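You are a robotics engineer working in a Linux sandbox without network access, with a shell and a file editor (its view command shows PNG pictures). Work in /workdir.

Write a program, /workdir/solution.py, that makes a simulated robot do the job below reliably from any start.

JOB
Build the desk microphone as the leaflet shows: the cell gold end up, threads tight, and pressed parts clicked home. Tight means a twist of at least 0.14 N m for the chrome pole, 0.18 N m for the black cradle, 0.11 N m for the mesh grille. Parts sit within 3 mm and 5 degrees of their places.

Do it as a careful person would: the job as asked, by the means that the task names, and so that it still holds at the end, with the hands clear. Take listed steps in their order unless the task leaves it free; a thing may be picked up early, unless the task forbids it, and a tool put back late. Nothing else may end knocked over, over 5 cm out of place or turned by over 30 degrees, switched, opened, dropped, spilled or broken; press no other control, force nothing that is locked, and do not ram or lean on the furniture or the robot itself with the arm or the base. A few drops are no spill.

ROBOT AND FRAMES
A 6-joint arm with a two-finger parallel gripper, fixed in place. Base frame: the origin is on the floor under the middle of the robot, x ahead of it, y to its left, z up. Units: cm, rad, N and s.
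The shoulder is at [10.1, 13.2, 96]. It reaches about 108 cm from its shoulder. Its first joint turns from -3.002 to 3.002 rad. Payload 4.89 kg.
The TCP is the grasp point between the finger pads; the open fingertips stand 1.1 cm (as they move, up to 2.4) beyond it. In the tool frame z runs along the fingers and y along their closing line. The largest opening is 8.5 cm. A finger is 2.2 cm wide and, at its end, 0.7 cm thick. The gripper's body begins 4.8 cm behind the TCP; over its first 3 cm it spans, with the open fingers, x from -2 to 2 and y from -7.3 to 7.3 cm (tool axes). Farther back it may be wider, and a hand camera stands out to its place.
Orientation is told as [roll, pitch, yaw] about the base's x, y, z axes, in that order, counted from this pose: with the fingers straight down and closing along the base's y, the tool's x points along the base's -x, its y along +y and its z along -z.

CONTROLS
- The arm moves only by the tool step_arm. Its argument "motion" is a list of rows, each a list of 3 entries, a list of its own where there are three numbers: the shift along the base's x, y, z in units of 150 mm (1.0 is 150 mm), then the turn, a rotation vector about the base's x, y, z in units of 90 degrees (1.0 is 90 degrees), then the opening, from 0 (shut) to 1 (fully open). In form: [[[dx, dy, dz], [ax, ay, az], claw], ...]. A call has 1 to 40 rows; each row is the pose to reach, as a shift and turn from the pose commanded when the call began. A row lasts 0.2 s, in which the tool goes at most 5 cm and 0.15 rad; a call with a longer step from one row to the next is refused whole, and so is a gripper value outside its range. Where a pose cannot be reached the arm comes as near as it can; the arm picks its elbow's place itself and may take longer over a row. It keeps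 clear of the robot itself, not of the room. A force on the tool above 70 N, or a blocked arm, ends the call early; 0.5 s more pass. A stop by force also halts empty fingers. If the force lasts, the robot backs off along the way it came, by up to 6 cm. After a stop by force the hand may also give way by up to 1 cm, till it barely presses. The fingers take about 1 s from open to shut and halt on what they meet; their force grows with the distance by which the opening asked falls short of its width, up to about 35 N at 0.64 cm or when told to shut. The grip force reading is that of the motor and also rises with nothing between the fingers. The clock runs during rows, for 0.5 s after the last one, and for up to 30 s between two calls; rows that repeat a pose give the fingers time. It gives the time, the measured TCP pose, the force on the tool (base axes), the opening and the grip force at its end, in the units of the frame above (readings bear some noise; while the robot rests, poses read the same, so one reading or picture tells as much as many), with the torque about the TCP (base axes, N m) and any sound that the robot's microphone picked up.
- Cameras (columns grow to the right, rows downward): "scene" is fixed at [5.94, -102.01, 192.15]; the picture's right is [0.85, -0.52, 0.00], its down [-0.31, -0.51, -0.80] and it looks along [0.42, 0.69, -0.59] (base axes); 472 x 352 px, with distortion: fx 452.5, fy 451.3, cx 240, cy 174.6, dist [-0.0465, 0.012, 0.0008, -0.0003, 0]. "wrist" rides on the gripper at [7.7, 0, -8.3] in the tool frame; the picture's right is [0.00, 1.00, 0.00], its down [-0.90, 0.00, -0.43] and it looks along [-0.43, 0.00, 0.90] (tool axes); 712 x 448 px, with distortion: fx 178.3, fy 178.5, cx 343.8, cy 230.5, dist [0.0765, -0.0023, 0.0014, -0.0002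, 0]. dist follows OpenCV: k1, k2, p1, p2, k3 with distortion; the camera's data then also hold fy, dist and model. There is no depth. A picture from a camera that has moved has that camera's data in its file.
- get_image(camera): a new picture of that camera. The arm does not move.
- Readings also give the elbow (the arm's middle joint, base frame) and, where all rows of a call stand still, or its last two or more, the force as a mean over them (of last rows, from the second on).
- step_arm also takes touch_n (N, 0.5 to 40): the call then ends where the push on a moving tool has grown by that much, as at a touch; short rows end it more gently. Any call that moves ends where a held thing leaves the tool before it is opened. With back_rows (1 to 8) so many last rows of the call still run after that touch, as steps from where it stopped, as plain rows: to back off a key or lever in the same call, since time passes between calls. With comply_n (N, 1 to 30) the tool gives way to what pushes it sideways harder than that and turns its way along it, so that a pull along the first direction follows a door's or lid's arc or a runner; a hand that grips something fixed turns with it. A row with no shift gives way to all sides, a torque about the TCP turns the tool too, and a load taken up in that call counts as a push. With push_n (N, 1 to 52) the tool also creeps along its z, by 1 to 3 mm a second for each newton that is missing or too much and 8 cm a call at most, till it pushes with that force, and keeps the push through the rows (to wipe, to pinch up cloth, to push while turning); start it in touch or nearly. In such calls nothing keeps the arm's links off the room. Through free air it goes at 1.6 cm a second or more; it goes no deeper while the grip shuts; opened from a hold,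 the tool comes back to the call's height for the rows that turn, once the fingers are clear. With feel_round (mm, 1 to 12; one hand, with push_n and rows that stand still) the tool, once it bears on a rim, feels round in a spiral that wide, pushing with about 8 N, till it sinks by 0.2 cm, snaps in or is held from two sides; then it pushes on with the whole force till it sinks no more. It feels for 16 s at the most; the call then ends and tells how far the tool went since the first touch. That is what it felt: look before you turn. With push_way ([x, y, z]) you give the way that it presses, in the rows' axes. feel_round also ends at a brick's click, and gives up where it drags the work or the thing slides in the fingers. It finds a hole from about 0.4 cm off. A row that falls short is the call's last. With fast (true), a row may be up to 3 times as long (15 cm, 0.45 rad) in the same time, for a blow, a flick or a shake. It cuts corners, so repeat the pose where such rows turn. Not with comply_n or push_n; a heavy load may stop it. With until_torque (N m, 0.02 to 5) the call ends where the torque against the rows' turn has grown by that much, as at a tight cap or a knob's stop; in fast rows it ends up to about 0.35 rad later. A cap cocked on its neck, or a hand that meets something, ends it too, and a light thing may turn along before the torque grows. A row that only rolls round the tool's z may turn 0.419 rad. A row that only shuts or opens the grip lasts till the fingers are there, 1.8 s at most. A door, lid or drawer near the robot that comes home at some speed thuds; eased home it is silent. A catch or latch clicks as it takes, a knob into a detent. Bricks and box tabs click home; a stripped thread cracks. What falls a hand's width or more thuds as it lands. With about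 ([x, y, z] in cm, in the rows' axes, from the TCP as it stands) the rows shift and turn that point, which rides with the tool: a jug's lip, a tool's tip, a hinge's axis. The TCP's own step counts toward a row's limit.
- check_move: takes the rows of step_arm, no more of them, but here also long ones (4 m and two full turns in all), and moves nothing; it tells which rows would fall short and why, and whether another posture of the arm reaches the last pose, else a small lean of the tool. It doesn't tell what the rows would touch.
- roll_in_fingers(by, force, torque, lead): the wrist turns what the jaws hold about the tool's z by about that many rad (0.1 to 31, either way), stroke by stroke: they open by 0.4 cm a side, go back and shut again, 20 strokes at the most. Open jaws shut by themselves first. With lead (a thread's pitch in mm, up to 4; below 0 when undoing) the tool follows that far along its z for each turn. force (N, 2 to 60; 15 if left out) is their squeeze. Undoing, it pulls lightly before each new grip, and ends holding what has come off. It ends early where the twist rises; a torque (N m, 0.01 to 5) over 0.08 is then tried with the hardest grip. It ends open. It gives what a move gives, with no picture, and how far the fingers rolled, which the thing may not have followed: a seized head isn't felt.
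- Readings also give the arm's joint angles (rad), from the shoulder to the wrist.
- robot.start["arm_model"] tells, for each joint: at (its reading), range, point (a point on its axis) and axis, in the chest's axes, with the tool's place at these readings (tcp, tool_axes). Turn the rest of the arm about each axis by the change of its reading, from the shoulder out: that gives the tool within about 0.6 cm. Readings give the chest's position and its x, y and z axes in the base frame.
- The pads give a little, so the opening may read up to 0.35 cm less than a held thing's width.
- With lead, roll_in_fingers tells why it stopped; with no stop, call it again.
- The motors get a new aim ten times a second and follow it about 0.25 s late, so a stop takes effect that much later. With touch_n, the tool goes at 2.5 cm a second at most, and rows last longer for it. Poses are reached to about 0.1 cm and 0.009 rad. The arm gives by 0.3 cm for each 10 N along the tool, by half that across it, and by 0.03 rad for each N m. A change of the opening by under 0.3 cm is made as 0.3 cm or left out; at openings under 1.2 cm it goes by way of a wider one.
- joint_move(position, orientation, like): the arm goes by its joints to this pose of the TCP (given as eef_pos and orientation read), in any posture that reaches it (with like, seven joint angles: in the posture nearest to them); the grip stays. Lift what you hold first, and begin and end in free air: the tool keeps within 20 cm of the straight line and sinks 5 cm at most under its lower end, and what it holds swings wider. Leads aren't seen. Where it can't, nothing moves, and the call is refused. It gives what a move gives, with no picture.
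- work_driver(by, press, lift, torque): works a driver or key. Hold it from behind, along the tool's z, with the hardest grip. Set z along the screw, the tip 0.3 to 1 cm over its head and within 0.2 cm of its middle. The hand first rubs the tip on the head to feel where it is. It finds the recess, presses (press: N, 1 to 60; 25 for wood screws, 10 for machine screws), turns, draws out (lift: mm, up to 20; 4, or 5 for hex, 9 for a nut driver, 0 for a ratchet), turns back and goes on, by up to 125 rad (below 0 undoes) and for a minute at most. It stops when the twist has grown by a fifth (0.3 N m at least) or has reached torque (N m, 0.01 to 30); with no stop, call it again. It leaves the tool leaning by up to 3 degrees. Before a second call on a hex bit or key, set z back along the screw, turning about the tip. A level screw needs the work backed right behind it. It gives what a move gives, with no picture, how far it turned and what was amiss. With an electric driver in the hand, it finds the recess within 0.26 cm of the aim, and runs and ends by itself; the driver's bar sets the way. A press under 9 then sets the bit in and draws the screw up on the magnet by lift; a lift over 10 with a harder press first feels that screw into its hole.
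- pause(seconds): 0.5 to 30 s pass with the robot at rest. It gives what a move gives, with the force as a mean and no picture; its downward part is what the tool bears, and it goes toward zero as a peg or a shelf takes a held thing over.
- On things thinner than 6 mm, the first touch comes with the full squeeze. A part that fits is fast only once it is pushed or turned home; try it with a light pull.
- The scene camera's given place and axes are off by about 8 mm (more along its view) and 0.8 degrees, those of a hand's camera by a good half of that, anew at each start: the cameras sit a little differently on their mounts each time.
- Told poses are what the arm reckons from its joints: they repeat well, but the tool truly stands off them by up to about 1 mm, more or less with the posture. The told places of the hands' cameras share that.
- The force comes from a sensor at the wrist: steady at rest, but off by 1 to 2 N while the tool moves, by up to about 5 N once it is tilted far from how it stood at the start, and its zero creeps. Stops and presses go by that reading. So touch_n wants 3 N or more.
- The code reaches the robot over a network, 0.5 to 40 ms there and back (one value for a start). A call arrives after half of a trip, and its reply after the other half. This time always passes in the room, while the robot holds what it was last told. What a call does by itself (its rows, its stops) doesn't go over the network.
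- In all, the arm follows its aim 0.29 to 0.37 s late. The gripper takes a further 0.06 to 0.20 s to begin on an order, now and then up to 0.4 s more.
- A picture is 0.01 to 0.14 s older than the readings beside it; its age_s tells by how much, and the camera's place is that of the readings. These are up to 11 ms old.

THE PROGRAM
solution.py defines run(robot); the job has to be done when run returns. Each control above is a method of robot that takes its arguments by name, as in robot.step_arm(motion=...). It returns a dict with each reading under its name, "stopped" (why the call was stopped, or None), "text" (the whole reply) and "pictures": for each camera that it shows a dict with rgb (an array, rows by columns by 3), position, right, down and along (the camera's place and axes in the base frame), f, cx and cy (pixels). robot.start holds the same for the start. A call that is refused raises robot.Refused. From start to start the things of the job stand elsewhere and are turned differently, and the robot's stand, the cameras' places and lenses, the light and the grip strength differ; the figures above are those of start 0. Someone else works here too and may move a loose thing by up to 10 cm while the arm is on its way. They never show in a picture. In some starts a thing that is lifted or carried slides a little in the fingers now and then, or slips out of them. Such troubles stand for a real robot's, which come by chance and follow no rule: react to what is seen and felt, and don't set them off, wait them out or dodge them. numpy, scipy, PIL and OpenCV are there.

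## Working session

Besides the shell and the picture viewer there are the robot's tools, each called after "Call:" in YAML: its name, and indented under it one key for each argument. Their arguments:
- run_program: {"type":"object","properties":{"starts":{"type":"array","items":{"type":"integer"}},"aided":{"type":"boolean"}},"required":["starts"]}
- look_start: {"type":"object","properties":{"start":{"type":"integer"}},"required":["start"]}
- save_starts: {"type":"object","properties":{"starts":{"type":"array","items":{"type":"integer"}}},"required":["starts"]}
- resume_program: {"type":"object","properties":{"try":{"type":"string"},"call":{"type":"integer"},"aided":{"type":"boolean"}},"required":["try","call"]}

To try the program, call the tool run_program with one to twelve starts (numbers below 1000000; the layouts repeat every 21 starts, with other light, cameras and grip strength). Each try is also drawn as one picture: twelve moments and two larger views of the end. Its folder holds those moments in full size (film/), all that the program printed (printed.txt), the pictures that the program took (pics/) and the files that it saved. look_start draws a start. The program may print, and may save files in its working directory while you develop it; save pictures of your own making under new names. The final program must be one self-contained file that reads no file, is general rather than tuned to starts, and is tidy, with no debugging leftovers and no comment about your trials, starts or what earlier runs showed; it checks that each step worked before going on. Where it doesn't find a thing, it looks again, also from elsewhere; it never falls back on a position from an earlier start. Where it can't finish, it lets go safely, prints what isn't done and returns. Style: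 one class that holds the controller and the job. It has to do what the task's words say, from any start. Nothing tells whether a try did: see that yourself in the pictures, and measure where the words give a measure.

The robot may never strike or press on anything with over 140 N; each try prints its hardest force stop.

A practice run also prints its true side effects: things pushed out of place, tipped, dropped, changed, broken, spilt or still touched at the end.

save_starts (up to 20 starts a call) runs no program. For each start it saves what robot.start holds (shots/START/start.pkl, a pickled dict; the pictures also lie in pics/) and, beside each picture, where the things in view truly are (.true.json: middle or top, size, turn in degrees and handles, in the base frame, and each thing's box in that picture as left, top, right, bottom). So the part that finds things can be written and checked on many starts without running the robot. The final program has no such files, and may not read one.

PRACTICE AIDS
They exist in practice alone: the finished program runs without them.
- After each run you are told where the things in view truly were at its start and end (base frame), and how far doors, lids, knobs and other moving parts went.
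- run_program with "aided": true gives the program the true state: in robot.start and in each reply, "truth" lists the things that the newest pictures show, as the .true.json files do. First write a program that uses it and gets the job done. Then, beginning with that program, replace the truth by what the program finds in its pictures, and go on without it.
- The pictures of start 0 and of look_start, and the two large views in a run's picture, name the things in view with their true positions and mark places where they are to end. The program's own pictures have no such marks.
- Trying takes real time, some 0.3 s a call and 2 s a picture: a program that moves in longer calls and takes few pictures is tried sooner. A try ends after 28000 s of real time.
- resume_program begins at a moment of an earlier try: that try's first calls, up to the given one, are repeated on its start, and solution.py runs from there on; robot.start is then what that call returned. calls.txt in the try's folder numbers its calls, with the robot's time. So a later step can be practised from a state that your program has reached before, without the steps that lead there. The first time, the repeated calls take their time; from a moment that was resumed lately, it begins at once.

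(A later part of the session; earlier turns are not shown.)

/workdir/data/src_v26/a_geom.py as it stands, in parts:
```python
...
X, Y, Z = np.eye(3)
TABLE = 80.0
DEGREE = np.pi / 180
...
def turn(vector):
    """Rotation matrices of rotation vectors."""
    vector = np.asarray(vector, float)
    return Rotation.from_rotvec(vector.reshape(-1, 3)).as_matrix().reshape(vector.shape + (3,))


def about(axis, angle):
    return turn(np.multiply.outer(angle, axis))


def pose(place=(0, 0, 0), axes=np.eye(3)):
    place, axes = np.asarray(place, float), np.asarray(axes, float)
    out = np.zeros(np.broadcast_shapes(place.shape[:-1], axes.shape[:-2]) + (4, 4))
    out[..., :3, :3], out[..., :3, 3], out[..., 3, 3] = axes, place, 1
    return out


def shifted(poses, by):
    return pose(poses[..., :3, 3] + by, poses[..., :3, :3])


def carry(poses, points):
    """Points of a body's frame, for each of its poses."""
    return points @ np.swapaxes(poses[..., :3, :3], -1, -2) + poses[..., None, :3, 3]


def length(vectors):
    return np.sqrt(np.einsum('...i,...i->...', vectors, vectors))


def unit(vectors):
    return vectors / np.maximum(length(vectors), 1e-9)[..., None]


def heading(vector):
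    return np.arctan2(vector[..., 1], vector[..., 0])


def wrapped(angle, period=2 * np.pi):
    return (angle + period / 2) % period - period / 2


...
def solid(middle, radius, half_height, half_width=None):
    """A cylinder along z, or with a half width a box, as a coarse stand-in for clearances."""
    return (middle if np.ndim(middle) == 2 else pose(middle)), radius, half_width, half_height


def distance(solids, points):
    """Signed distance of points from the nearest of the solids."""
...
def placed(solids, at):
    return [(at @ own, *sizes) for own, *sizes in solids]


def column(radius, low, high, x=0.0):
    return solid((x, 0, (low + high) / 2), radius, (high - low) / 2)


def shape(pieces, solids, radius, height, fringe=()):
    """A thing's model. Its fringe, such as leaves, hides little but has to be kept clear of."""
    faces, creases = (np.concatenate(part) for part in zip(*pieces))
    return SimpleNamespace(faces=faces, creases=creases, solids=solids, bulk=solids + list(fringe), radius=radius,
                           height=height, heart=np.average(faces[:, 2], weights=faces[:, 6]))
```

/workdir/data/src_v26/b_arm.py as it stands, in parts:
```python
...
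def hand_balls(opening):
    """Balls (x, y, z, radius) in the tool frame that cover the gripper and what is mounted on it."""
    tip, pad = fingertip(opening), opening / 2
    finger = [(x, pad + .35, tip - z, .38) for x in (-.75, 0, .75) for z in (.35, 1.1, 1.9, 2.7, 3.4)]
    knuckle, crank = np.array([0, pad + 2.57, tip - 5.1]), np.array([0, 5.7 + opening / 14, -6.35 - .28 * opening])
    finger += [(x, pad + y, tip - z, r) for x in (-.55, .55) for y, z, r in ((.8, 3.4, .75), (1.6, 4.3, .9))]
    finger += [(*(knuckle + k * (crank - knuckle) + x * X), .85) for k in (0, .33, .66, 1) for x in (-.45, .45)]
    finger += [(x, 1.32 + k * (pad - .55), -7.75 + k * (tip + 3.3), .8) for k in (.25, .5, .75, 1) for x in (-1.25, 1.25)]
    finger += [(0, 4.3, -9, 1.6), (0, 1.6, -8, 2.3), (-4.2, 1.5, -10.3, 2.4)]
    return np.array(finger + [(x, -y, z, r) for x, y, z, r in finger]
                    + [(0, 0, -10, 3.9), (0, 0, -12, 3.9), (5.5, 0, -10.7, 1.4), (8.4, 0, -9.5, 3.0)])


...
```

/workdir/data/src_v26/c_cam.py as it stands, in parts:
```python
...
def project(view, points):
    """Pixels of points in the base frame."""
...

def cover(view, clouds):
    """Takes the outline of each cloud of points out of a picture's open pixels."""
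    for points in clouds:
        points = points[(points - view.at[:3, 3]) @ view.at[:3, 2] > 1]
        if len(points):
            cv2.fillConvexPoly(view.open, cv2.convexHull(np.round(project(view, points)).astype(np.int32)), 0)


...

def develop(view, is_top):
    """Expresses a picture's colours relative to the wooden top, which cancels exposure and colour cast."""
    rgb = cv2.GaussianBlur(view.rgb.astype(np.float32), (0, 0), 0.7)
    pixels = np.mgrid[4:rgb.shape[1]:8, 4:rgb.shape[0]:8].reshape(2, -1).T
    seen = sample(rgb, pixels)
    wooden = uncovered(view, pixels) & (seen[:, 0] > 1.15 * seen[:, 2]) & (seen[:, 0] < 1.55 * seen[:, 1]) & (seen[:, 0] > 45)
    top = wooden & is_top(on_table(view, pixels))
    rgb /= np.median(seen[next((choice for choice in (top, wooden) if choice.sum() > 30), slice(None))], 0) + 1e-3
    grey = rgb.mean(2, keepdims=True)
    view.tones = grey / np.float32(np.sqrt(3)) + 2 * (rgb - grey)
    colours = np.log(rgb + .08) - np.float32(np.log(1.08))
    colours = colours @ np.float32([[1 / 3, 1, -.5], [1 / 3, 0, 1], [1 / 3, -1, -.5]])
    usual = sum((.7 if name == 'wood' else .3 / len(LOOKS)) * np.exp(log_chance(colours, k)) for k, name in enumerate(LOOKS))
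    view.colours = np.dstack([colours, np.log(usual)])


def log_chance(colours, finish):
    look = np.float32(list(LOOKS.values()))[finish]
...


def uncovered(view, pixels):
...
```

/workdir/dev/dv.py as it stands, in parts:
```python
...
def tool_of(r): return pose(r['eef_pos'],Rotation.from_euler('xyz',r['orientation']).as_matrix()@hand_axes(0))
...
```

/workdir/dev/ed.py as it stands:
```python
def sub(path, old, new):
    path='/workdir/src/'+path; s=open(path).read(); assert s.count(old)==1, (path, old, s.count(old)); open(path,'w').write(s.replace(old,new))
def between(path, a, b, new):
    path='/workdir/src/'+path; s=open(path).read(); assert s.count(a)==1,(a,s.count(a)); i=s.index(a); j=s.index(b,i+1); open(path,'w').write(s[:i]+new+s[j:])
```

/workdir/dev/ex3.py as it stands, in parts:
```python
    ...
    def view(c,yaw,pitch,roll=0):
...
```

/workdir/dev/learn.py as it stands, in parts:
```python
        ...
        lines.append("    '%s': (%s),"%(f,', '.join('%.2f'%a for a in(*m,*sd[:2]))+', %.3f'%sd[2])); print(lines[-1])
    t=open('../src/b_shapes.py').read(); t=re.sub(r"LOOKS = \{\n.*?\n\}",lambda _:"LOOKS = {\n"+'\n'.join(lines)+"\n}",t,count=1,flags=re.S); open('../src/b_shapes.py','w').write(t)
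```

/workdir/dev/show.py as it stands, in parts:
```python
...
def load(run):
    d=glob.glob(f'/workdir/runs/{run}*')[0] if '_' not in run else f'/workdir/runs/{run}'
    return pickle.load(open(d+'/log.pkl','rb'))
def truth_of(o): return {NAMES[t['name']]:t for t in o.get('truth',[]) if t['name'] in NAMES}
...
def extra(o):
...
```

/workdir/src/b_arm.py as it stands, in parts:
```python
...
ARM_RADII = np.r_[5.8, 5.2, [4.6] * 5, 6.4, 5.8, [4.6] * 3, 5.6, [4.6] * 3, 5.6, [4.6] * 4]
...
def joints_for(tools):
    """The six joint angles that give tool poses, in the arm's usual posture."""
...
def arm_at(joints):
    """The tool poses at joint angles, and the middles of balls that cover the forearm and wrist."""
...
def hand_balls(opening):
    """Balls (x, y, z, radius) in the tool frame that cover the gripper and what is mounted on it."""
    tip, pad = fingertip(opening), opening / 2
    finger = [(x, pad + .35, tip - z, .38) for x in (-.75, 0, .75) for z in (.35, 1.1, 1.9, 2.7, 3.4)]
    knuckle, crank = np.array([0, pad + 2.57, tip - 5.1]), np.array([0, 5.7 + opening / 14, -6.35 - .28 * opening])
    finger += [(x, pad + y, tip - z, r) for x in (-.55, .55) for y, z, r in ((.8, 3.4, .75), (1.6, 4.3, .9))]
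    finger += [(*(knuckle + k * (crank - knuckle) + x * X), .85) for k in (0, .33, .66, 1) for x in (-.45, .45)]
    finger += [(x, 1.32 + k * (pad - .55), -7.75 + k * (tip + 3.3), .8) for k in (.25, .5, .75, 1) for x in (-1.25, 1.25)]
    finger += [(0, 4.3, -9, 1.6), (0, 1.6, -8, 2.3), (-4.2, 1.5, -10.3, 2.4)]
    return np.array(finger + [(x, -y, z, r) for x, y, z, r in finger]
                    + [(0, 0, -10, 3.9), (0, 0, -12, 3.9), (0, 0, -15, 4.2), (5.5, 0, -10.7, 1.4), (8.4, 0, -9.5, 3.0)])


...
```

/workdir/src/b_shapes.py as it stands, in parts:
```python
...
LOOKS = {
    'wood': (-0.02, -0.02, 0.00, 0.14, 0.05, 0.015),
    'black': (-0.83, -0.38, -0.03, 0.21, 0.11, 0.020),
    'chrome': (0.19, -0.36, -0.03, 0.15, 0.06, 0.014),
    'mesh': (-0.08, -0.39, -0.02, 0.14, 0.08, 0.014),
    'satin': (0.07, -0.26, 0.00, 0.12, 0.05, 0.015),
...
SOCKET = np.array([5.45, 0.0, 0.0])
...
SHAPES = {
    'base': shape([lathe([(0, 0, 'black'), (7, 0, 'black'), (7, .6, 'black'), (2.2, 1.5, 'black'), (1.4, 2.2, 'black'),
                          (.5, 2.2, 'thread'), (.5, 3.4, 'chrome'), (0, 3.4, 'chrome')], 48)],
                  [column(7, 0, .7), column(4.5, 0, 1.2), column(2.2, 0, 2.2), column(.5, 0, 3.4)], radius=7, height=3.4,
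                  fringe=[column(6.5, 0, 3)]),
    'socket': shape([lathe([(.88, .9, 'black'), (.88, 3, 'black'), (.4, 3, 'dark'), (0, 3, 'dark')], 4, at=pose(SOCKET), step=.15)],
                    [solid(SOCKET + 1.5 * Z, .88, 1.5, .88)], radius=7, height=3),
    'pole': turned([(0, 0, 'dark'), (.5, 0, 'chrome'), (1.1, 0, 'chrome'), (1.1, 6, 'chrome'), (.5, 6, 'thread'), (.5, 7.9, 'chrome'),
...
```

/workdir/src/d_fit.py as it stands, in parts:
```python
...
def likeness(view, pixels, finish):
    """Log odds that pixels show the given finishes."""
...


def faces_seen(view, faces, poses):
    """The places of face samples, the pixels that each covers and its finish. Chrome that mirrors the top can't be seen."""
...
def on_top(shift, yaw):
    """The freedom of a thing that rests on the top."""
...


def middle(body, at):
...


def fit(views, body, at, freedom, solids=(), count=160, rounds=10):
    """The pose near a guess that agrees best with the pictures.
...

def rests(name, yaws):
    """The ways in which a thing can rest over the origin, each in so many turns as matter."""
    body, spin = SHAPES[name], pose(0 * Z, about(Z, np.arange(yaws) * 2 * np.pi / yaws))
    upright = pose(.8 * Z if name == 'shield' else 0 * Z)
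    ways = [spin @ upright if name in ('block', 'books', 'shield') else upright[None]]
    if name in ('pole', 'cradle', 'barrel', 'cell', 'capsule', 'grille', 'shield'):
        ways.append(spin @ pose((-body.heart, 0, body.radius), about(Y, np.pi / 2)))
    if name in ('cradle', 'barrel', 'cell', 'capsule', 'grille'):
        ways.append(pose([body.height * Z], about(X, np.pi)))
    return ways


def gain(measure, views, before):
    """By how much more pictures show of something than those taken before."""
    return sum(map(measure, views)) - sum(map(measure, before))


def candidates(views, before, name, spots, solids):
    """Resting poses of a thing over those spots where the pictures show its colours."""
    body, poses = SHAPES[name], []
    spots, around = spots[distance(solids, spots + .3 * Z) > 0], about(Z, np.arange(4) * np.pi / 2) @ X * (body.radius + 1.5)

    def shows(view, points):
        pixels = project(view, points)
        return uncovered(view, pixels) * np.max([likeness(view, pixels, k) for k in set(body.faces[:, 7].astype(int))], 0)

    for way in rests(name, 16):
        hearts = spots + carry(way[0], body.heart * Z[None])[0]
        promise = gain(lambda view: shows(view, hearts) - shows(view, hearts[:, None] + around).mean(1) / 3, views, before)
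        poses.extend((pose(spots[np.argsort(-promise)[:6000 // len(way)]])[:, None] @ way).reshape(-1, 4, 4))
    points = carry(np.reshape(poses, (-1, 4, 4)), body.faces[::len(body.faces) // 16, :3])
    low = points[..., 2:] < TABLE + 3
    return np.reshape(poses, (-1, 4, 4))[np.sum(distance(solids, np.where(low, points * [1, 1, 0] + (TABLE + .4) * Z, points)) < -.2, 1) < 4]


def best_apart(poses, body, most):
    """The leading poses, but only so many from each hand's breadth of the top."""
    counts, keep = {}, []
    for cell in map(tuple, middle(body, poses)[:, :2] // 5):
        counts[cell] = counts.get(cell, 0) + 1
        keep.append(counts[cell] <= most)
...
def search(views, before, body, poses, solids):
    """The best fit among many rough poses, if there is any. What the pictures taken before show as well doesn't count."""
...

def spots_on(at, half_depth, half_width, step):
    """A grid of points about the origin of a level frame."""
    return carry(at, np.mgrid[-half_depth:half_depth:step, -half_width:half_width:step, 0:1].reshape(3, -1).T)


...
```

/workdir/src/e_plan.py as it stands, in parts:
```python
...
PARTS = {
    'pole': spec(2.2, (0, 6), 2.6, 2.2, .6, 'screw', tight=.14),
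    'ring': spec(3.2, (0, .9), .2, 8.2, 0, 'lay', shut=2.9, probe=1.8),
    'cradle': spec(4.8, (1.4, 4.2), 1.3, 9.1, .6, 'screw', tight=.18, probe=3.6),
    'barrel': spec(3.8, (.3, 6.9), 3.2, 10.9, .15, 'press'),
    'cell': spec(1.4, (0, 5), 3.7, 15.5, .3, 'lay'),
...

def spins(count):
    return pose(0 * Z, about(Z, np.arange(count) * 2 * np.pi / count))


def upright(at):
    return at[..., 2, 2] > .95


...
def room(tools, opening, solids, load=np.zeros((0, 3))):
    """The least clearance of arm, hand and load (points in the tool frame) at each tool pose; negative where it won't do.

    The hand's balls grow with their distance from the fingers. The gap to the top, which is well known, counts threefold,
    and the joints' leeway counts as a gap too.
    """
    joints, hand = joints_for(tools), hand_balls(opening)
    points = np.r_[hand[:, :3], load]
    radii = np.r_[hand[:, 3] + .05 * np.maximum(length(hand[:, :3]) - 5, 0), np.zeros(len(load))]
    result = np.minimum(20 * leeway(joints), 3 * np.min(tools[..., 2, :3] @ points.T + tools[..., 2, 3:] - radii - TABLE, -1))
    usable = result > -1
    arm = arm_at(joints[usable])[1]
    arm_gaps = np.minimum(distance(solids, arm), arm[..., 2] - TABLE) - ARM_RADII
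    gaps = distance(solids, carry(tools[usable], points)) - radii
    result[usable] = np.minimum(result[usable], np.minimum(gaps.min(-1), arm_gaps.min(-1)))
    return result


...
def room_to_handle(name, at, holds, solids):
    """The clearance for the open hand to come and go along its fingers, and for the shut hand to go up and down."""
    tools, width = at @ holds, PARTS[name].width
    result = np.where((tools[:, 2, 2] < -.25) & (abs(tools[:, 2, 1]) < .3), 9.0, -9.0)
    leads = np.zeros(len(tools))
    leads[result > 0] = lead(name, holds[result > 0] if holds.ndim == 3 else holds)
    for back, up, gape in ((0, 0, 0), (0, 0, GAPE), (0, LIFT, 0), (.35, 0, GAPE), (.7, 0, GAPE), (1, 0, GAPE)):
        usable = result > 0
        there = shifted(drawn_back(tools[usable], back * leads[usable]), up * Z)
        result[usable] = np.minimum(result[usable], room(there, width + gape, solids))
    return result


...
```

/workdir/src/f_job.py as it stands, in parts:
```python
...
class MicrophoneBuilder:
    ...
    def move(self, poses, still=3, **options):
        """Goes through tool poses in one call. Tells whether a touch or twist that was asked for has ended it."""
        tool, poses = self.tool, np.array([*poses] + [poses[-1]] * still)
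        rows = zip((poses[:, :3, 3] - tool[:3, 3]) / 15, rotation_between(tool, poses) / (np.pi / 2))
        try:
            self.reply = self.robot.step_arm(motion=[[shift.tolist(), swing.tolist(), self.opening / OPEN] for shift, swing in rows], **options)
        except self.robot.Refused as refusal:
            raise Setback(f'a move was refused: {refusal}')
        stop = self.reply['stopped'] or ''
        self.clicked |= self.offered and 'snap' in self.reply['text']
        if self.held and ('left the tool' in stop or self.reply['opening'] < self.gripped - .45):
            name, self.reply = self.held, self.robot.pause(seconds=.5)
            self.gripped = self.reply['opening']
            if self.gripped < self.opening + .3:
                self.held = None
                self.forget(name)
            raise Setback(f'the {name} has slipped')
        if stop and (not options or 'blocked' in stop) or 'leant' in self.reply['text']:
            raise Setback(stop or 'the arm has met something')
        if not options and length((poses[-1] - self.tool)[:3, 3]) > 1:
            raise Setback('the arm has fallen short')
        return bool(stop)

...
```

```bash
cd /workdir/dev; python show.py 030_start68 '\(shield' | grep -v -E 'tour|take_stock|study/travel|look_down/travel|settle' | cut -c1-220 | head -48; echo; python show.py 030_start74 '\(shield' | grep -v -E 'tour|take_stock|study/travel|look_down/travel|settle' | cut -c1-250 | head -32
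```

```text
550 (shield)/offer/fetch_shield/find_socket FIT socket moved [ 0. -0.  0.] 0.9deg err None tilt None col 2.59 lin 0.40 area 1536
556 (shield)/offer/fetch_shield/confirm/refit FIT shield moved [0.5 0.1 0. ] 1.4deg err [0.4 1.  0.5] tilt 0 col 2.22 lin 0.49 area 2917
557 d)/offer/fetch_shield/take/approach/travel 23  t1502 [ 80.12   0.58 104.26] q6 0.91 F [0.7, 0.4, 0.5] Tz 0.01 w 3.26 
558 d)/offer/fetch_shield/take/approach/travel 16  t1506 [81.18 -5.1  88.39] q6 1.35 F [0.0, 0.0, -0.1] Tz 0.06 w 3.26 
559 eld)/offer/fetch_shield/take/confirm/refit FIT shield moved [ 0.9 -1.2  0. ] 1.4deg err [ 1.3 -0.3  0.5] tilt 0 col 1.45 lin 0.57 area 1544
561 er/fetch_shield/take/close_on/feel_towards 12 touch_n=4 t1511 [81.4  -7.16 85.98] q6 1.30 F [-0.7, 0.6, -0.2] Tz 0.12 w 3.26 
562 eld)/offer/fetch_shield/take/close_on/grip 1  t1512 [81.4  -7.16 85.99] q6 1.30 F [-0.5, 0.8, 0.1] Tz 0.11 w 1.6 
563 (shield)/offer/fetch_shield/take/glide 6  t1514 [81.4  -7.18 89.05] q6 1.30 F [0.3, 0.6, -1.6] Tz 0.0 w 1.6 
564 (shield)/offer/travel 23  t1521 [88.62  5.78 95.12] q6 -0.34 F [0.1, -0.2, -1.1] Tz 0.03 w 1.6 
565 (shield)/offer/travel 23  t1526 [91.53 15.47 94.23] q6 -2.05 F [-0.9, 0.1, 0.3] Tz -0.05 w 1.56 
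566 (shield)/offer/travel 6  t1528 [89.   16.64 91.31] q6 -2.17 F [-0.6, -0.4, -0.7] Tz -0.04 w 1.56 
567 (shield)/offer/confirm/refit FIT base moved [-1.8  0.6  0. ] 0.0deg err [-1.7 -0.8  0. ] tilt 0 col 2.83 lin 0.44 area 8113
568 (shield)/offer/feel_towards 11 touch_n=4 t1531 [89.03 16.59 88.75] q6 -2.17 F [-0.6, -0.1, -0.5] Tz -0.03 w 1.56 
572 (shield)/offer/feel_towards 22 touch_n=4 t1538 [89.09 16.66 87.65] q6 -2.16 F [-0.2, -0.3, -0.7] Tz -0.09 w 1.56 row 11: touch
573 (shield)/offer/engage/press 30 touch_n=27 t1545 [89.06 16.59 86.99] q6 -2.17 F [1.1, -0.4, 11.2] Tz -0.05 w 1.56 
574 (shield)/offer/engage/press/ease 9 push_n=1.5 t1548 [89.05 16.6  87.02] q6 -2.17 F [3.7, 0.8, 1.5] Tz -0.11 w 1.56 
575 (shield)/offer/feel_round 4 push_n=8 feel_round=4 t1565 [89.35 16.46 86.88] q6 -2.25 F [-0.8, 13.0, 6.4] Tz -0.16 w 1.56 out of reach, approached as far as the arm can: row 4 (row 4: joint 3 at its end (1 is at the s
576 (shield)/offer/feel_round/ease 9 push_n=1.5 t1567 [89.37 16.32 86.89] q6 -2.24 F [-0.5, 9.1, 0.4] Tz -0.29 w 1.56 
577 (shield)/offer/engage/press 30 touch_n=27 t1574 [89.36 16.29 86.84] q6 -2.25 F [0.3, 9.5, 26.3] Tz -0.26 w 1.56 
578 (shield)/offer/engage/press/ease 9 push_n=1.5 t1576 [89.38 16.31 86.86] q6 -2.25 F [-0.1, 8.9, 2.2] Tz -0.29 w 1.56 
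578 (shield)/offer SETBACK ('the shield does not go in',)
579 (shield)/back_off/feel_towards 6 touch_n=5 t1578 [89.42 16.19 86.91] q6 -2.24 F [-0.7, -1.0, -0.7] Tz -0.06 w 1.56 row 4: touch
580 (shield)/back_off/let_go/grip 1  t1579 [89.39 16.27 86.94] q6 -2.24 F [-0.8, -0.7, -1.7] Tz -0.08 w 3.37 
581 (shield)/back_off/let_go/glide 6  t1580 [89.48 15.6  87.69] q6 -2.25 F [-1.0, 0.6, -1.0] Tz -0.07 w 3.37 out of reach, approached as far as the arm can: row 2 (row 2: joint 3 at its end (1 is at the shoulder); short 
581 (shield)/back_off/let_go/glide SETBACK ('the arm has fallen short',)
624 (shield)/offer/fetch_shield/find_socket FIT socket moved [0. 0. 0.] 1.6deg err None tilt None col 2.45 lin 0.30 area 1270
629 (shield)/offer/fetch_shield/confirm/refit FIT shield moved [-1.2  0.5  0. ] 0.7deg err [-2.6  2.3 -1.2] tilt 1 col 2.51 lin 0.41 area 2718
630 d)/offer/fetch_shield/take/approach/travel 23  t1724 [ 84.09  13.73 109.62] q6 -0.10 F [-1.2, 0.1, -1.2] Tz -0.08 w 3.37 
631 d)/offer/fetch_shield/take/approach/travel 23  t1729 [87.58  7.75 94.49] q6 0.56 F [-2.0, 0.8, -1.8] Tz -0.18 w 3.37 
632 d)/offer/fetch_shield/take/approach/travel 9  t1732 [88.32 13.92 86.2 ] q6 0.74 F [-2.7, 0.7, -2.6] Tz -0.28 w 3.37 
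633 eld)/offer/fetch_shield/take/confirm/refit FIT shield moved [ 2.1 -2.7  0. ] 1.1deg err [-0.4 -0.4 -1.2] tilt 1 col 2.07 lin 0.48 area 2099
635 er/fetch_shield/take/close_on/feel_towards 11 touch_n=4 t1736 [88.23 16.23 85.65] q6 0.79 F [-2.5, 0.2, -1.6] Tz -0.27 w 3.37 
636 eld)/offer/fetch_shield/take/close_on/grip 1  t1738 [88.5  16.21 85.64] q6 0.80 F [7.6, 1.8, -2.2] Tz -0.4 w 1.6 
637 (shield)/offer/fetch_shield/take/glide 6  t1739 [88.23 16.19 88.59] q6 0.79 F [-3.1, 0.1, -1.8] Tz -0.37 w 1.56 
638 (shield)/offer/travel 5  t1741 [88.73 16.41 90.1 ] q6 0.62 F [-2.1, 1.2, -2.2] Tz -0.2 w 1.56 
639 (shield)/offer/confirm/refit FIT base moved [-1.7  0.6  0. ] 0.0deg err [-0.3 -0.9  0. ] tilt 0 col 2.52 lin 0.39 area 1722
640 (shield)/offer/feel_towards 11 touch_n=4 t1743 [88.69 16.44 88.63] q6 0.62 F [-1.7, 0.8, -0.9] Tz -0.22 w 1.56 row 6: touch
641 (shield)/offer/engage/press 30 touch_n=27 t1749 [88.8  16.24 88.59] q6 0.62 F [-2.9, -0.1, 1.4] Tz -0.16 w 1.56 row 26: touch
642 (shield)/offer/engage/press/ease 9 push_n=1.5 t1751 [88.75 16.32 88.63] q6 0.64 F [-0.4, -0.5, 2.2] Tz -0.19 w 1.56 
643 (shield)/offer/feel_round 4 push_n=8 feel_round=4 t1768 [89.01 15.7  88.22] q6 0.57 F [-0.2, 0.9, 6.0] Tz -0.37 w 1.6 the tool went since the first touch: [0.26, -0.62, -0.39]
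644 (shield)/offer/feel_round/ease 9 push_n=1.5 t1770 [88.99 15.68 88.22] q6 0.57 F [-0.5, 1.8, 1.5] Tz -0.41 w 1.6 
645 (shield)/offer/engage/press 30 touch_n=27 t1777 [88.95 15.37 87.98] q6 0.55 F [-1.5, -2.7, 26.8] Tz -0.35 w 1.56 
646 (shield)/offer/engage/press/ease 9 push_n=1.5 t1780 [89.01 15.49 88.05] q6 0.58 F [-2.3, -1.7, 1.7] Tz -0.25 w 1.56 
646 (shield)/offer SETBACK ('the shield does not go in',)
647 (shield)/back_off/feel_towards 6 touch_n=5 t1782 [89.   15.66 88.44] q6 0.58 F [-1.8, -0.2, -3.0] Tz -0.2 w 1.56 
648 (shield)/back_off/set_down/travel 6  t1783 [88.5  16.18 92.12] q6 0.79 F [-1.8, 1.3, -2.8] Tz -0.16 w 1.56 
649 (shield)/back_off/set_down/feel_towards 30 touch_n=4 t1786 [88.48 16.21 88.2 ] q6 0.79 F [-1.8, 1.4, -0.7] Tz -0.26 w 1.56 row 12: touch
650 (shield)/back_off/set_down/feel_round 4 push_n=8 feel_round=4 t1793 [88.27 16.65 86.92] q6 0.72 F [-1.7, 0.5, 0.0] Tz -0.26 w 1.56 the tool went since the first touch: [-0.21, 0.44, -1.25] | row 4: it sank and bears 

518 (shield)/offer/fetch_shield/find_socket FIT socket moved [0. 0. 0.] 1.7deg err None tilt None col 2.22 lin 0.33 area 1855
524 (shield)/offer/fetch_shield/confirm/refit FIT shield moved [-0.5 -1.   0. ] 0.9deg err [0.1 0.2 0.5] tilt 0 col 2.51 lin 0.53 area 3142
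525 d)/offer/fetch_shield/take/approach/travel 23  t1460 [ 57.84 -16.21 105.25] q6 -1.81 F [-0.2, -0.3, -1.3] Tz 0.09 w 3.27 
526 d)/offer/fetch_shield/take/approach/travel 14  t1464 [ 75.99 -20.19  89.41] q6 -1.60 F [0.5, -0.7, -1.2] Tz 0.15 w 3.27 
527 eld)/offer/fetch_shield/take/confirm/refit FIT shield moved [2.4 4.  0. ] 5.4deg err [2.5 4.2 0.5] tilt 0 col 2.77 lin 0.47 area 1597
529 er/fetch_shield/take/close_on/feel_towards 15 touch_n=4 t1469 [ 77.46 -18.25  86.2 ] q6 -1.56 F [0.4, -0.8, -1.1] Tz 0.17 w 3.27 
530 eld)/offer/fetch_shield/take/close_on/grip 1  t1471 [ 77.46 -18.25  86.2 ] q6 -1.56 F [0.4, -0.7, -1.1] Tz 0.14 w 1.59 
531 (shield)/offer/fetch_shield/take/glide 6  t1473 [ 77.46 -18.23  89.23] q6 -1.56 F [0.5, -0.6, -2.5] Tz 0.12 w 1.59 
532 (shield)/offer/travel 23  t1480 [ 86.69   1.25 100.07] q6 0.87 F [-1.4, 0.8, -0.9] Tz 0.04 w 1.59 
533 (shield)/offer/travel 22  t1485 [84.07 12.43 91.48] q6 2.25 F [-1.3, 2.3, 1.3] Tz 0.18 w 1.59 the forearm leant on something, up to 15 N
533 (shield)/offer/travel SETBACK ('the arm has met something',)
534 (shield)/back_off/feel_towards 8 touch_n=5 t1487 [84.09 12.45 92.94] q6 2.25 F [-1.5, 1.3, 0.2] Tz 0.15 w 1.59 
535 (shield)/back_off/set_down/travel 23  t1494 [ 87.08  -1.29 100.89] q6 0.70 F [-1.2, 1.2, -0.4] Tz 0.04 w 0.69 the forearm leant on something, up to 38 N | hardest press of base, trunk or arm so far: 36 N
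535 (shield)/back_off/set_down/travel SETBACK ('the shield has slipped',)
536 (shield)/back_off/feel_towards 12 touch_n=5 t1498 [ 87.08  -1.29 103.83] q6 0.70 F [-1.0, 1.0, -1.3] Tz 0.02 w 0.69 hardest press of base, trunk or arm so far: 36 N
537 (shield)/back_off/set_down/travel 20  t1503 [ 77.46 -18.29  92.73] q6 -1.55 F [1.0, 0.1, -1.8] Tz 0.14 w 0.69 hardest press of base, trunk or arm so far: 36 N
538 (shield)/back_off/set_down/feel_towards 30 touch_n=4 t1505 [ 77.51 -18.28  89.48] q6 -1.56 F [0.5, -0.3, -1.6] Tz 0.16 w 0.69 hardest press of base, trunk or arm so far: 36 N | row 10: touch
539 (shield)/back_off/set_down/feel_round 4 push_n=8 feel_round=4 t1524 [ 77.52 -18.32  88.12] q6 -1.54 F [-0.3, 1.0, 8.1] Tz 0.19 w 0.63 the tool went since the first touch: [0.02, -0.03, -0.04] | hardest press of base, trunk or arm so far: 36 N
540 (shield)/back_off/set_down/feel_round/ease 9 push_n=1.5 t1526 [ 77.51 -18.35  88.14] q6 -1.56 F [1.1, 1.3, 1.6] Tz 0.14 w 0.63 hardest press of base, trunk or arm so far: 36 N
541 (shield)/back_off/set_down/let_go/grip 1  t1528 [ 77.5  -18.34  88.04] q6 -1.56 F [0.8, -0.2, -1.2] Tz 0.15 w 3.27 hardest press of base, trunk or arm so far: 36 N
542 (shield)/back_off/set_down/let_go/glide 6  t1530 [ 76.   -20.3   91.14] q6 -1.61 F [0.6, -0.4, -1.7] Tz 0.15 w 3.27 hardest press of base, trunk or arm so far: 36 N
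585 (shield)/offer/fetch_shield/find_socket FIT socket moved [0. 0. 0.] 0.1deg err None tilt None col 2.41 lin 0.34 area 1863
591 (shield)/offer/fetch_shield/confirm/refit FIT shield moved [-0.2 -1.2  0. ] 3.5deg err [0.6 0.6 0.5] tilt 0 col 2.46 lin 0.54 area 4428
592 d)/offer/fetch_shield/take/approach/travel 23  t1696 [ 58.03 -15.67 105.93] q6 -2.28 F [-0.3, -0.6, -0.8] Tz 0.07 w 3.33 hardest press of base, trunk or arm so far: 36 N
593 d)/offer/fetch_shield/take/approach/travel 15  t1699 [ 77.63 -20.56  89.47] q6 -2.12 F [-0.2, -0.9, -0.8] Tz 0.09 w 3.33 hardest press of base, trunk or arm so far: 36 N
594 eld)/offer/fetch_shield/take/confirm/refit FIT shield moved [1.5 9.2 0. ] 7.3deg err [2.  9.8 0.5] tilt 0 col 2.88 lin 0.39 area 1571
598 er/fetch_shield/take/close_on/feel_towards 15 touch_n=4 t1708 [ 78.16 -18.11  86.24] q6 -2.09 F [-0.1, -1.2, -0.5] Tz 0.08 w 3.33 hardest press of base, trunk or arm so far: 36 N
599 eld)/offer/fetch_shield/take/close_on/grip 1  t1709 [ 78.16 -18.11  86.24] q6 -2.09 F [-0.1, -1.2, -0.3] Tz 0.08 w 1.59 hardest press of base, trunk or arm so far: 36 N
600 (shield)/offer/fetch_shield/take/glide 6  t1711 [ 78.17 -18.12  89.27] q6 -2.09 F [0.4, -0.9, -1.7] Tz 0.12 w 1.59 hardest press of base, trunk or arm so far: 36 N
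601 (shield)/offer/travel 23  t1718 [84.63 -2.2  98.99] q6 0.19 F [-1.1, 0.3, -0.7] Tz 0.02 w 1.59 hardest press of base, trunk or arm so far: 36 N
602 (shield)/offer/travel 23  t1723 [ 86.55  13.23 100.55] q6 2.22 F [-1.5, 2.1, 0.7] Tz 0.12 w 1.59 hardest press of base, trunk or arm so far: 36 N
603 (shield)/offer/travel 8  t1726 [83.94 12.4  91.36] q6 2.25 F [1.3, 3.7, -3.6] Tz 0.28 w 1.59 the forearm leant on something, up to 22 N | hardest press of base, trunk or arm so far: 36 N
```

```bash
cd /workdir/dev; cat > t41.py <<'E'
from show import *
for run in sys.argv[1:]:
  log=load(run); k=0; T={}
  for n,kw,o,w,st in log:
    if n in('get_image','step_arm'): k+=1
    lab='/'.join(w)
    if n=='step_arm': last=o
    if n=='get_image' and lab.endswith('(shield)/offer/look'):
        T=truth_of(o); tool=tool_of(last); at=tool@np.linalg.inv(st['hold']); b=st['things']['base']; s=T.get('shield'); B=T.get('base')
        load_=carry(at,SHAPES['shield'].faces[::12,:3]); arm=arm_at(joints_for(tool))[1]; d=(length(load_[:,None]-arm)-ARM_RADII).min(0)
        print(run,k,'pitch %.0f'%(np.arccos(-tool[2,2])/DEGREE),'q',joints_for(tool),'arm gap %.1f ball %d'%(d.min(),d.argmin()))
        if s: print('    shield err',10*(middle(SHAPES['shield'],at)-s['centre']),'yaw err %.1f'%(wrapped(heading(at[:3,0])-s['yaw']*DEGREE,np.pi)/DEGREE),'tilt',s['tilt'],end=' ')
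        if B: print('base err',10*(b[:2,3]-B['centre'][:2]),'yaw err %.1f'%(wrapped(heading(b[:3,0])-B['yaw']*DEGREE)/DEGREE),end=' ')
        print()
    if n=='step_arm' and '(shield)/offer' in lab and re.search('offer/feel_towards|press$|feel_round$',lab) and st['held']:
        print('       ',k,lab.split('/')[-1],'rise %.2f'%((tool_of(o)@np.linalg.inv(st['hold']))[2,3]-81.7),o['contact_force'],extra(o)[:70])
    if n=='step_arm' and 'leant' in o['text'] and st['held']:
        tool=tool_of(o); at=tool@np.linalg.inv(st['hold']); load_=carry(at,SHAPES['shield'].faces[::12,:3]); arm=arm_at(joints_for(tool))[1]; d=(length(load_[:,None]-arm)-ARM_RADII).min(0)
        print('   leant',k,joints_for(tool),'arm gap %.1f ball %d'%(d.min(),d.argmin()))
E
python t41.py 028_start52 028_start54 030_start{55,56,57,58,59,61,64,68,74}
```

```text
028_start52 648 pitch 55 q [0.33 0.91 1.33 2.66 2.46 1.05] arm gap 6.4 ball 20
    shield err [-2.87  5.16  2.46] yaw err -3.7 tilt 3 base err [1.03 0.03] yaw err -0.0 
028_start52 714 pitch 55 q [0.34 0.91 1.33 2.65 2.46 1.05] arm gap 6.8 ball 20
    shield err [ 0.65  0.56 -0.15] yaw err -0.3 tilt 0 base err [1.1  0.46] yaw err 0.3 
        715 feel_towards rise 1.86 [1.9, -2.2, -0.9] 
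        719 feel_towards rise 1.10 [1.6, -0.9, -1.8] row 9: touch
        720 press rise 0.09 [1.0, -2.3, 3.6] 
        722 feel_round rise 0.10 [0.6, -1.9, 1.6] the tool went since the first touch: [0.05, 0.01, 0.01] | row 4: it sa
        723 feel_round rise 0.09 [1.2, -2.3, 2.1] 
        724 press rise -0.03 [-3.5, -5.8, 22.1] heard: snap
028_start54 582 pitch 37 q [-0.31  0.77  1.15  1.6   1.   -2.13] arm gap 4.6 ball 20
    shield err [-0.03  0.02  0.18] yaw err -0.5 tilt 0 base err [-0.14 -0.52] yaw err 0.3 
        583 feel_towards rise 1.91 [0.8, -2.2, -1.4] 
        584 feel_towards rise 0.12 [0.9, -3.4, 0.4] row 16: touch
        585 press rise -0.00 [-3.4, -4.3, 2.6] heard: snap | row 29: touch
030_start55 569 pitch 38 q [-0.21  0.84  0.99  1.43  1.04 -2.27] arm gap 3.8 ball 20
    shield err [-0.41  0.37  0.17] yaw err -0.3 tilt 1 base err [-0.4  -1.29] yaw err -0.4 
        570 feel_towards rise 1.90 [1.8, -0.6, 0.2] 
        574 feel_towards rise 0.13 [1.1, -0.4, 0.8] row 17: touch
        575 press rise 0.01 [-2.3, -1.5, 3.8] heard: snap | row 29: touch
030_start56 552 pitch 38 q [-0.32  0.91  0.87  1.35  1.05 -2.31] arm gap 3.9 ball 20
    shield err [-0.17  1.07  0.28] yaw err -1.2 tilt 0 base err [ 0.36 -0.21] yaw err -0.1 
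        553 feel_towards rise 1.88 [0.9, -1.0, -1.6] 
        557 feel_towards rise 1.17 [-0.5, 0.0, -2.2] row 8: touch
        558 press rise 0.14 [-3.7, 1.5, 4.5] 
        560 feel_round rise 0.10 [-0.1, -7.1, 4.2] the tool went since the first touch: [-0.23, -0.04, -0.01]
        562 press rise -0.04 [-2.6, -4.5, 25.9] heard: snap
030_start57 581 pitch 38 q [-0.33  0.89  0.88  1.31  1.08 -2.39] arm gap 4.0 ball 20
    shield err [-0.12 -0.53  0.3 ] yaw err -0.8 tilt 0 base err [-0.08  0.18] yaw err -0.7 
        582 feel_towards rise 1.92 [-1.2, -1.0, -0.1] 
        584 feel_towards rise 1.09 [-0.2, -1.2, 0.2] row 9: touch
        585 press rise 0.14 [-1.2, -0.1, 7.3] 
        587 feel_round rise 0.15 [-1.3, -0.1, 1.1] the tool went since the first touch: [0.18, -0.09, 0.01] | row 4: it s
        589 press rise -0.00 [-5.1, 1.3, 3.8] heard: snap | row 27: touch
030_start58 516 pitch 38 q [-0.36  0.88  0.98  1.72  0.92 -1.82] arm gap 4.5 ball 20
    shield err [0.46 0.69 0.42] yaw err -1.0 tilt 0 base err [1.02 0.67] yaw err -0.3 
        517 feel_towards rise 1.94 [0.2, 1.4, -1.2] 
        521 feel_towards rise 1.24 [-0.1, 0.2, -1.2] row 9: touch
        522 press rise 0.13 [-3.2, -0.5, 2.9] 
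        524 feel_round rise 0.09 [-1.6, -2.8, 7.2] the tool went since the first touch: [-0.43, 0.0, -0.03]
        526 press rise -0.02 [-3.2, -2.1, 23.9] heard: snap
030_start59 539 pitch 38 q [ 0.55  0.78  1.13  1.57  0.98 -2.13] arm gap 3.9 ball 20
    shield err [-0.6   0.68  0.23] yaw err -0.9 tilt 0 base err [-0.48  0.15] yaw err 0.1 
        540 feel_towards rise 1.90 [0.9, 1.3, 1.2] 
        541 feel_towards rise 0.10 [1.2, 0.7, 2.3] row 16: touch
        542 press rise -0.03 [0.9, 1.2, 5.2] heard: snap | row 29: touch
030_start61 595 pitch 38 q [-0.27  0.79  1.26  2.31  0.96 -1.14] arm gap 2.9 ball 20
    shield err [-0.55 -0.74  0.68] yaw err -1.0 tilt 0 base err [ 0.06 -0.37] yaw err 0.3 
        596 feel_towards rise 1.88 [0.0, -0.7, -1.1] 
        600 feel_towards rise 1.13 [0.0, -0.4, -1.1] row 9: touch
        601 press rise 0.12 [0.6, -1.3, 4.9] 
        603 feel_round rise 0.09 [7.0, 1.6, 5.1] the tool went since the first touch: [-0.11, -0.08, -0.02]
        605 press rise -0.02 [2.6, 2.5, 23.8] heard: snap
030_start64 570 pitch 38 q [-0.21  0.5   1.84  2.8   1.08 -0.77] arm gap 2.6 ball 20
    shield err [-0.34 -0.37 -0.12] yaw err 0.6 tilt 0 base err [-0.02 -0.65] yaw err 0.4 
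        571 feel_towards rise 1.94 [-1.2, -0.4, -2.0] 
        575 feel_towards rise 0.98 [-1.8, -0.6, -2.4] row 9: touch
        576 press rise 0.09 [-1.9, -0.4, 6.5] 
        578 feel_round rise 0.13 [-0.3, -0.7, -0.3] the tool went since the first touch: [-0.13, -0.04, 0.01] | row 4: it 
        580 press rise -0.04 [-3.9, 1.7, 23.4] heard: snap
030_start68 567 pitch 41 q [-0.13  1.15  0.41  1.19  0.95 -2.17] arm gap 2.9 ball 20
    shield err [ 0.01 -0.14 -0.28] yaw err 1.0 tilt 0 base err [ 0.13 -1.45] yaw err 1.0 
        568 feel_towards rise 1.86 [-0.6, -0.1, -0.5] 
        572 feel_towards rise 0.75 [-0.2, -0.3, -0.7] row 11: touch
        573 press rise 0.10 [1.1, -0.4, 11.2] 
        575 feel_round rise 0.08 [-0.8, 13.0, 6.4] out of reach, approached as far as the arm can: row 4 (row 4: joint 3 
        577 press rise 0.04 [0.3, 9.5, 26.3] 
030_start68 639 pitch 72 q [-0.23  1.26  0.41  0.8   0.51  0.62] arm gap 10.2 ball 20
    shield err [-0.64  5.98 15.79] yaw err -5.1 tilt 1 base err [ 1.4  -1.58] yaw err 7.7 
        640 feel_towards rise 2.96 [-1.7, 0.8, -0.9] row 6: touch
        641 press rise 2.93 [-2.9, -0.1, 1.4] row 26: touch
        643 feel_round rise 2.57 [-0.2, 0.9, 6.0] the tool went since the first touch: [0.26, -0.62, -0.39]
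        645 press rise 2.36 [-1.5, -2.7, 26.8] 
   leant 533 [0.15 1.14 0.42 1.16 2.12 2.25] arm gap -0.5 ball 7
   leant 535 [-0.12  0.83  0.74  1.57  1.79  0.7 ] arm gap 2.2 ball 20
   leant 603 [0.15 1.15 0.4  1.14 2.12 2.25] arm gap -0.4 ball 7
   leant 604 [0.15 1.14 0.37 1.12 2.11 2.25] arm gap -0.3 ball 7
   leant 606 [-0.05  0.79  0.71  1.49  1.89  0.75] arm gap 2.1 ball 20
```

```bash
cd /workdir/dev; cat > drops.py <<'E'
from show import *
for d in sorted(sum((glob.glob(f'/workdir/runs/{r}_*') for r in sys.argv[1:]),[])):
    try: log=pickle.load(open(d+'/log.pkl','rb'))
    except Exception: continue
    pend=None; B=None
    for n,kw,o,w,st in log:
        if n=='step_arm' and 'left the tool' in o['text'] and st.get('held'):
            if pend: print(pend[1],'unseen')
            pend=(st['held'],'%s %-7s at %s %-22s w %.1f ->'%(d[-11:],st['held'],np.round(np.array(o['eef_pos'])-[0,0,80]),'/'.join(w[-2:]),o['opening']),np.array(o['eef_pos']))
        if n=='get_image':
            T=truth_of(o); B=T.get('base',B)
            if pend and pend[0] in T:
                t=T[pend[0]]; print(pend[1],np.round(np.array(t['centre'])-[0,0,80],1),'tilt',t['tilt'],'moved %.0f'%length((t['centre']-pend[2])[:2]),'from base %.1f'%length(np.subtract(t['centre'],B['centre'])[:2])); pend=None
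    if pend: print(pend[1],'unseen')
E
python drops.py 022 023 024 025 026 027 028 029 030
```

```text
/023_start4 pole    at [ 91. -13.  15.] set_down/travel        w 0.0 -> unseen
026_start40 pole    at [83.  1. 11.] offer/travel           w 0.0 -> [82.4 -0.2  3.9] tilt 0 moved 1 from base 13.3
026_start45 pole    at [81.  6. 11.] offer/travel           w 0.0 -> [81.3  4.6  3.9] tilt 0 moved 2 from base 11.5
026_start45 pole    at [80. 10. 11.] offer/travel           w 0.0 -> [80.6  7.9  3.9] tilt 0 moved 2 from base 8.1
026_start48 pole    at [80. 20. 11.] offer/travel           w 1.0 -> [ 58.4  17.7 -78.9] tilt 90 moved 21 from base 21.5
028_start52 barrel  at [80. 40.  6.] take/glide             w 0.4 -> [80.1 38.8  1.9] tilt 90 moved 1 from base 23.8
028_start52 grille  at [88. 29. 16.] set_down/travel        w 0.5 -> [88.8 23.   2.2] tilt 90 moved 6 from base 10.8
029_start53 pole    at [ 88. -21.  26.] set_down/travel        w 0.0 -> [ 88.2 -19.4   3.9] tilt 0 moved 2 from base 31.6
030_start60 barrel  at [82. 44.  6.] take/glide             w 2.6 -> [83.7 41.5  1.9] tilt 90 moved 3 from base 29.4
030_start61 pole    at [87. -2.  6.] take/glide             w 0.0 -> [87.9  0.9  1.1] tilt 90 moved 3 from base 10.2
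030_start62 ring    at [ 86. -14.  10.] set_down/travel        w 2.9 -> [ 85.6 -14.6   1.5] tilt 90 moved 1 from base 32.0
030_start63 pole    at [ 88. -11.  15.] set_down/travel        w 0.0 -> [83.7 -6.5  1.1] tilt 90 moved 6 from base 20.1
030_start63 cradle  at [80. 18. 17.] offer/travel           w 0.6 -> [87.1 27.5  2.4] tilt 90 moved 12 from base 16.8
```

```bash
cd /workdir; cp -r src data/src_v30; cd dev; cat sv1.py; python - <<'E'
from ed import *
# ---- shapes
sub('b_arm.py',"(0, 0, -12, 3.9), (0, 0, -15, 4.2), (5.5","(0, 0, -12, 3.9), (5.5")
sub('b_shapes.py','''                  [column(7, 0, .7), column(4.5, 0, 1.2), column(2.2, 0, 2.2), column(.5, 0, 3.4)], radius=7, height=3.4,
                  fringe=[column(6.5, 0, 3)]),
''','''                  [column(7, 0, .65), column(5.5, 0, .9), column(4, 0, 1.2), column(2.2, 0, 2.2), column(.5, 0, 3.4),
                   solid(SOCKET + 1.5 * Z, .88, 1.5, .88)], radius=7, height=3.4),
''')
sub('b_shapes.py',"[solid(SOCKET + 1.5 * Z, .88, 1.5, .88)], radius=7, height=3),","[], radius=7, height=3),")
sub('a_geom.py','''    return SimpleNamespace(faces=faces, creases=creases, solids=solids, bulk=solids + list(fringe), radius=radius,
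                           height=height, heart=np.average(faces[:, 2], weights=faces[:, 6]))''',
'''    return SimpleNamespace(faces=faces, creases=creases, solids=solids, bulk=solids + list(fringe), radius=radius, height=height,
                           heart=np.average(faces[:, 2], weights=faces[:, 6]), finishes=np.unique(faces[:, 7]).astype(int))''')
# ---- pictures
between('c_cam.py',"def cover(view, clouds):","def develop(",'''def covered(view, clouds):
    """Which pixels lie within the outline of one of the clouds of points."""
    mask = np.zeros(view.rgb.shape[:2], np.uint8)
    for points in clouds:
        points = points[(points - view.at[:3, 3]) @ view.at[:3, 2] > 1]
        if len(points):
            cv2.fillConvexPoly(mask, cv2.convexHull(np.round(project(view, points)).astype(np.int32)), 1)
    return mask > 0


def mask_hand(view, margin):
    """Marks the pixels that the gripper leaves open."""
    corners = unit(np.array([way for way in product((-1, 0, 1), repeat=3) if any(way)], float))
    balls = hand_balls(view.opening)[:-2]
    view.open = np.float32(~covered(view, carry(view.tool, balls[:, None, :3] + corners * (balls[:, 3, None, None] + margin))))


def explained(view, things):
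    """A picture in which the colours that known things account for speak for nothing else."""
    colours = view.colours.copy()
    for name, at in things.items():
        body, motley = SHAPES[name], name in ('leaflet', 'fern', 'pen pot')
        inside = covered(view, map(edge_points, placed(body.solids if name == 'leaflet' else body.bulk, at)))
        chances = [log_chance(colours[inside, :3], k) for k in (range(len(LOOKS)) if motley else body.finishes)]
        colours[inside, 3] = np.max([colours[inside, 3], *chances], 0)
    return SimpleNamespace(**{**vars(view), 'colours': colours})


''')
# ---- search
between('d_fit.py',"def rests(name, yaws):","def spots_on(",'''def rests(name, yaws):
    """The ways in which a thing can rest over the origin, each in so many turns as matter."""
    body, spin = SHAPES[name], spins(yaws)
    upright = pose(.8 * Z if name == 'shield' else 0 * Z)
    ways = [spin @ upright if name in ('block', 'books', 'shield') else upright[None]]
    if name in PARTS:
        ways.append(spin @ pose((-body.heart, 0, body.radius), about(Y, np.pi / 2)))
    if name in ('cradle', 'barrel', 'cell', 'capsule', 'grille'):
        ways.append(pose([body.height * Z], about(X, np.pi)))
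    return ways


def ground(spots, things):
    """Frames on what would bear a part over spots of the top: the top itself, the books, the block or the base's slope."""
    frames = pose(spots)
    for name in things.keys() & {'books', 'block'}:
        frames[distance(placed(SHAPES[name].solids, things[name]), spots + Z) < 0, 2, 3] += SHAPES[name].height
    if 'base' in things:
        out = spots - things['base'][:3, 3]
        on = length(out) < SHAPES['base'].radius
        frames[on] = pose(spots[on] + np.outer(1.91 - .187 * length(out[on]), Z), turn(.185 * np.cross(Z, unit(out[on]))))
    return frames


def candidates(views, name, frames, solids):
    """Resting poses of a thing on those frames where the pictures show its colours and nothing else is."""
    body, poses = SHAPES[name], []
    around = about(Z, np.arange(4) * np.pi / 2) @ X * (body.radius + 1.5)

    def shows(view, points):
        pixels = project(view, points)
        return uncovered(view, pixels) * np.max([likeness(view, pixels, k) for k in body.finishes], 0)

    for way in rests(name, 16):
        hearts = carry(frames @ way[0], body.heart * Z[None])
        promise = sum(shows(view, hearts)[:, 0] - shows(view, hearts + around).mean(1) / 3 for view in views)
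        poses.extend((frames[np.argsort(-promise)[:6000 // len(way)], None] @ way).reshape(-1, 4, 4))
    points = carry(np.array(poses), body.faces[::len(body.faces) // 16, :3])
    return np.array(poses)[np.sum(distance(solids, points) < -.3, 1) < 3]


def varied(poses, body, most):
    """The leading poses, but only so many that point one way in one hand's breadth of the top."""
    counts, keep = {}, []
    for kind in map(tuple, np.c_[middle(body, poses)[:, :2] // 5, np.round(poses[:, :3, 2] * 1.3)]):
        counts[kind] = counts.get(kind, 0) + 1
        keep.append(counts[kind] <= most)
    return poses[np.array(keep, bool)]


def search(views, body, poses, solids, count=10):
    """Fits that start from the likeliest of many rough poses, each placed or turned unlike those before it."""
    rng, found = np.random.default_rng(0), []

    def colour_score(view):
        points, area, finish = faces_seen(view, faces, poses)
        pixels = project(view, points)
        return np.sum(area / faces[:, 6] * uncovered(view, pixels) * likeness(view, pixels, finish), 1)

    for samples in (30, 200):
        faces = body.faces[rng.choice(len(body.faces), samples, p=body.faces[:, 6] / body.faces[:, 6].sum())]
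        poses = varied(poses[np.argsort(-sum(map(colour_score, views)))], body, 12)[:1000]
    while len(poses) and len(found) < count:
        found.append(fit(views, body, poses[0], on_top(.4 + body.radius / 20, .15), solids, 100, 6))
        poses = poses[(length(middle(body, poses) - middle(body, poses[0])) > 3) | (poses[:, :3, 2] @ poses[0, :3, 2] < .6)]
    return found


''')
between('e_plan.py',"def spins(count):","def upright(",'')
sub('a_geom.py',"def shifted(poses, by):",'''def spins(count):
    return pose(0 * Z, about(Z, np.arange(count) * 2 * np.pi / count))


def shifted(poses, by):''')
# ---- planning
sub('e_plan.py','''    arm_gaps = np.minimum(distance(solids, arm), arm[..., 2] - TABLE) - ARM_RADII
''','''    arm_gaps = np.minimum(distance(solids, arm), arm[..., 2] - TABLE) - ARM_RADII
    for point in load[length(load) > 9][::4]:
        arm_gaps[:, :-5] = np.minimum(arm_gaps, length(arm - carry(tools[usable], point[None])) - ARM_RADII)[:, :-5]
''')
sub('e_plan.py','''        result[usable] = np.minimum(result[usable], room(there, width + gape, solids))
''','''        arm = carry(np.broadcast_to(np.linalg.inv(at), tools.shape)[usable], arm_at(joints_for(there))[1]) - up * Z
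        result[usable] = np.min([result[usable], room(there, width + gape, solids), np.min(distance(SHAPES[name].solids, arm) - ARM_RADII, -1)], 0)
''')
sub('e_plan.py',"arm_at(joints_for(there))[1]) - up * Z","arm_at(joints_for(there))[1] - up * Z)")
E
```

```text
"""offline survey test: sv1.py starts"""
from show import *
class R: start={}
W=poses()
def run_views(s):
    if isinstance(s,str):
        log=load(s); V=views_of(log,'tour',np.eye(4))[:8]; T={}
        for v in V: T.update(v.truth)
        leaf=[l[4]['things']['leaflet'] for l in log if l[4] and 'leaflet' in l[4].get('things',{})][0]
        return V,T,leaf
    P,T=survey(s); d=table_frame(T)
    return [devview(p,r,np.zeros(6),d) for p,r in P],T,shifted(W[s]['leaflet'],[.7,-.5,0])
for s in eval(sys.argv[1]):
    V,T,leaf=run_views(s); t0=time.time()
    b=MicrophoneBuilder(R); b.things['leaflet']=leaf; b.take_stock(V); o=[]
    for n in ['base','block',*PARTS]:
        if n not in b.things: o.append(n+' MISSING'); continue
        e=10*length((middle(SHAPES[n],b.things[n])-T[n]['centre'])[:2]); f=b.refit(n,V,.1)
        tilt=np.degrees(np.arccos(np.clip(b.things[n][2,2],-1,1)))
        if e>2.5 or abs(tilt-T[n]['tilt'])>10: o.append('%s %.1f tilt %.0f (%.2f %.2f) at %s'%(n,e,tilt,f.colour,f.lines,np.round(carry(np.linalg.inv(b.things['leaflet']),b.things[n][None,:3,3])[0])))
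    print(s,' '.join(o),[n for n in('fern','books','pen pot') if n not in b.things],'%.0fs'%(time.time()-t0),flush=True)
```

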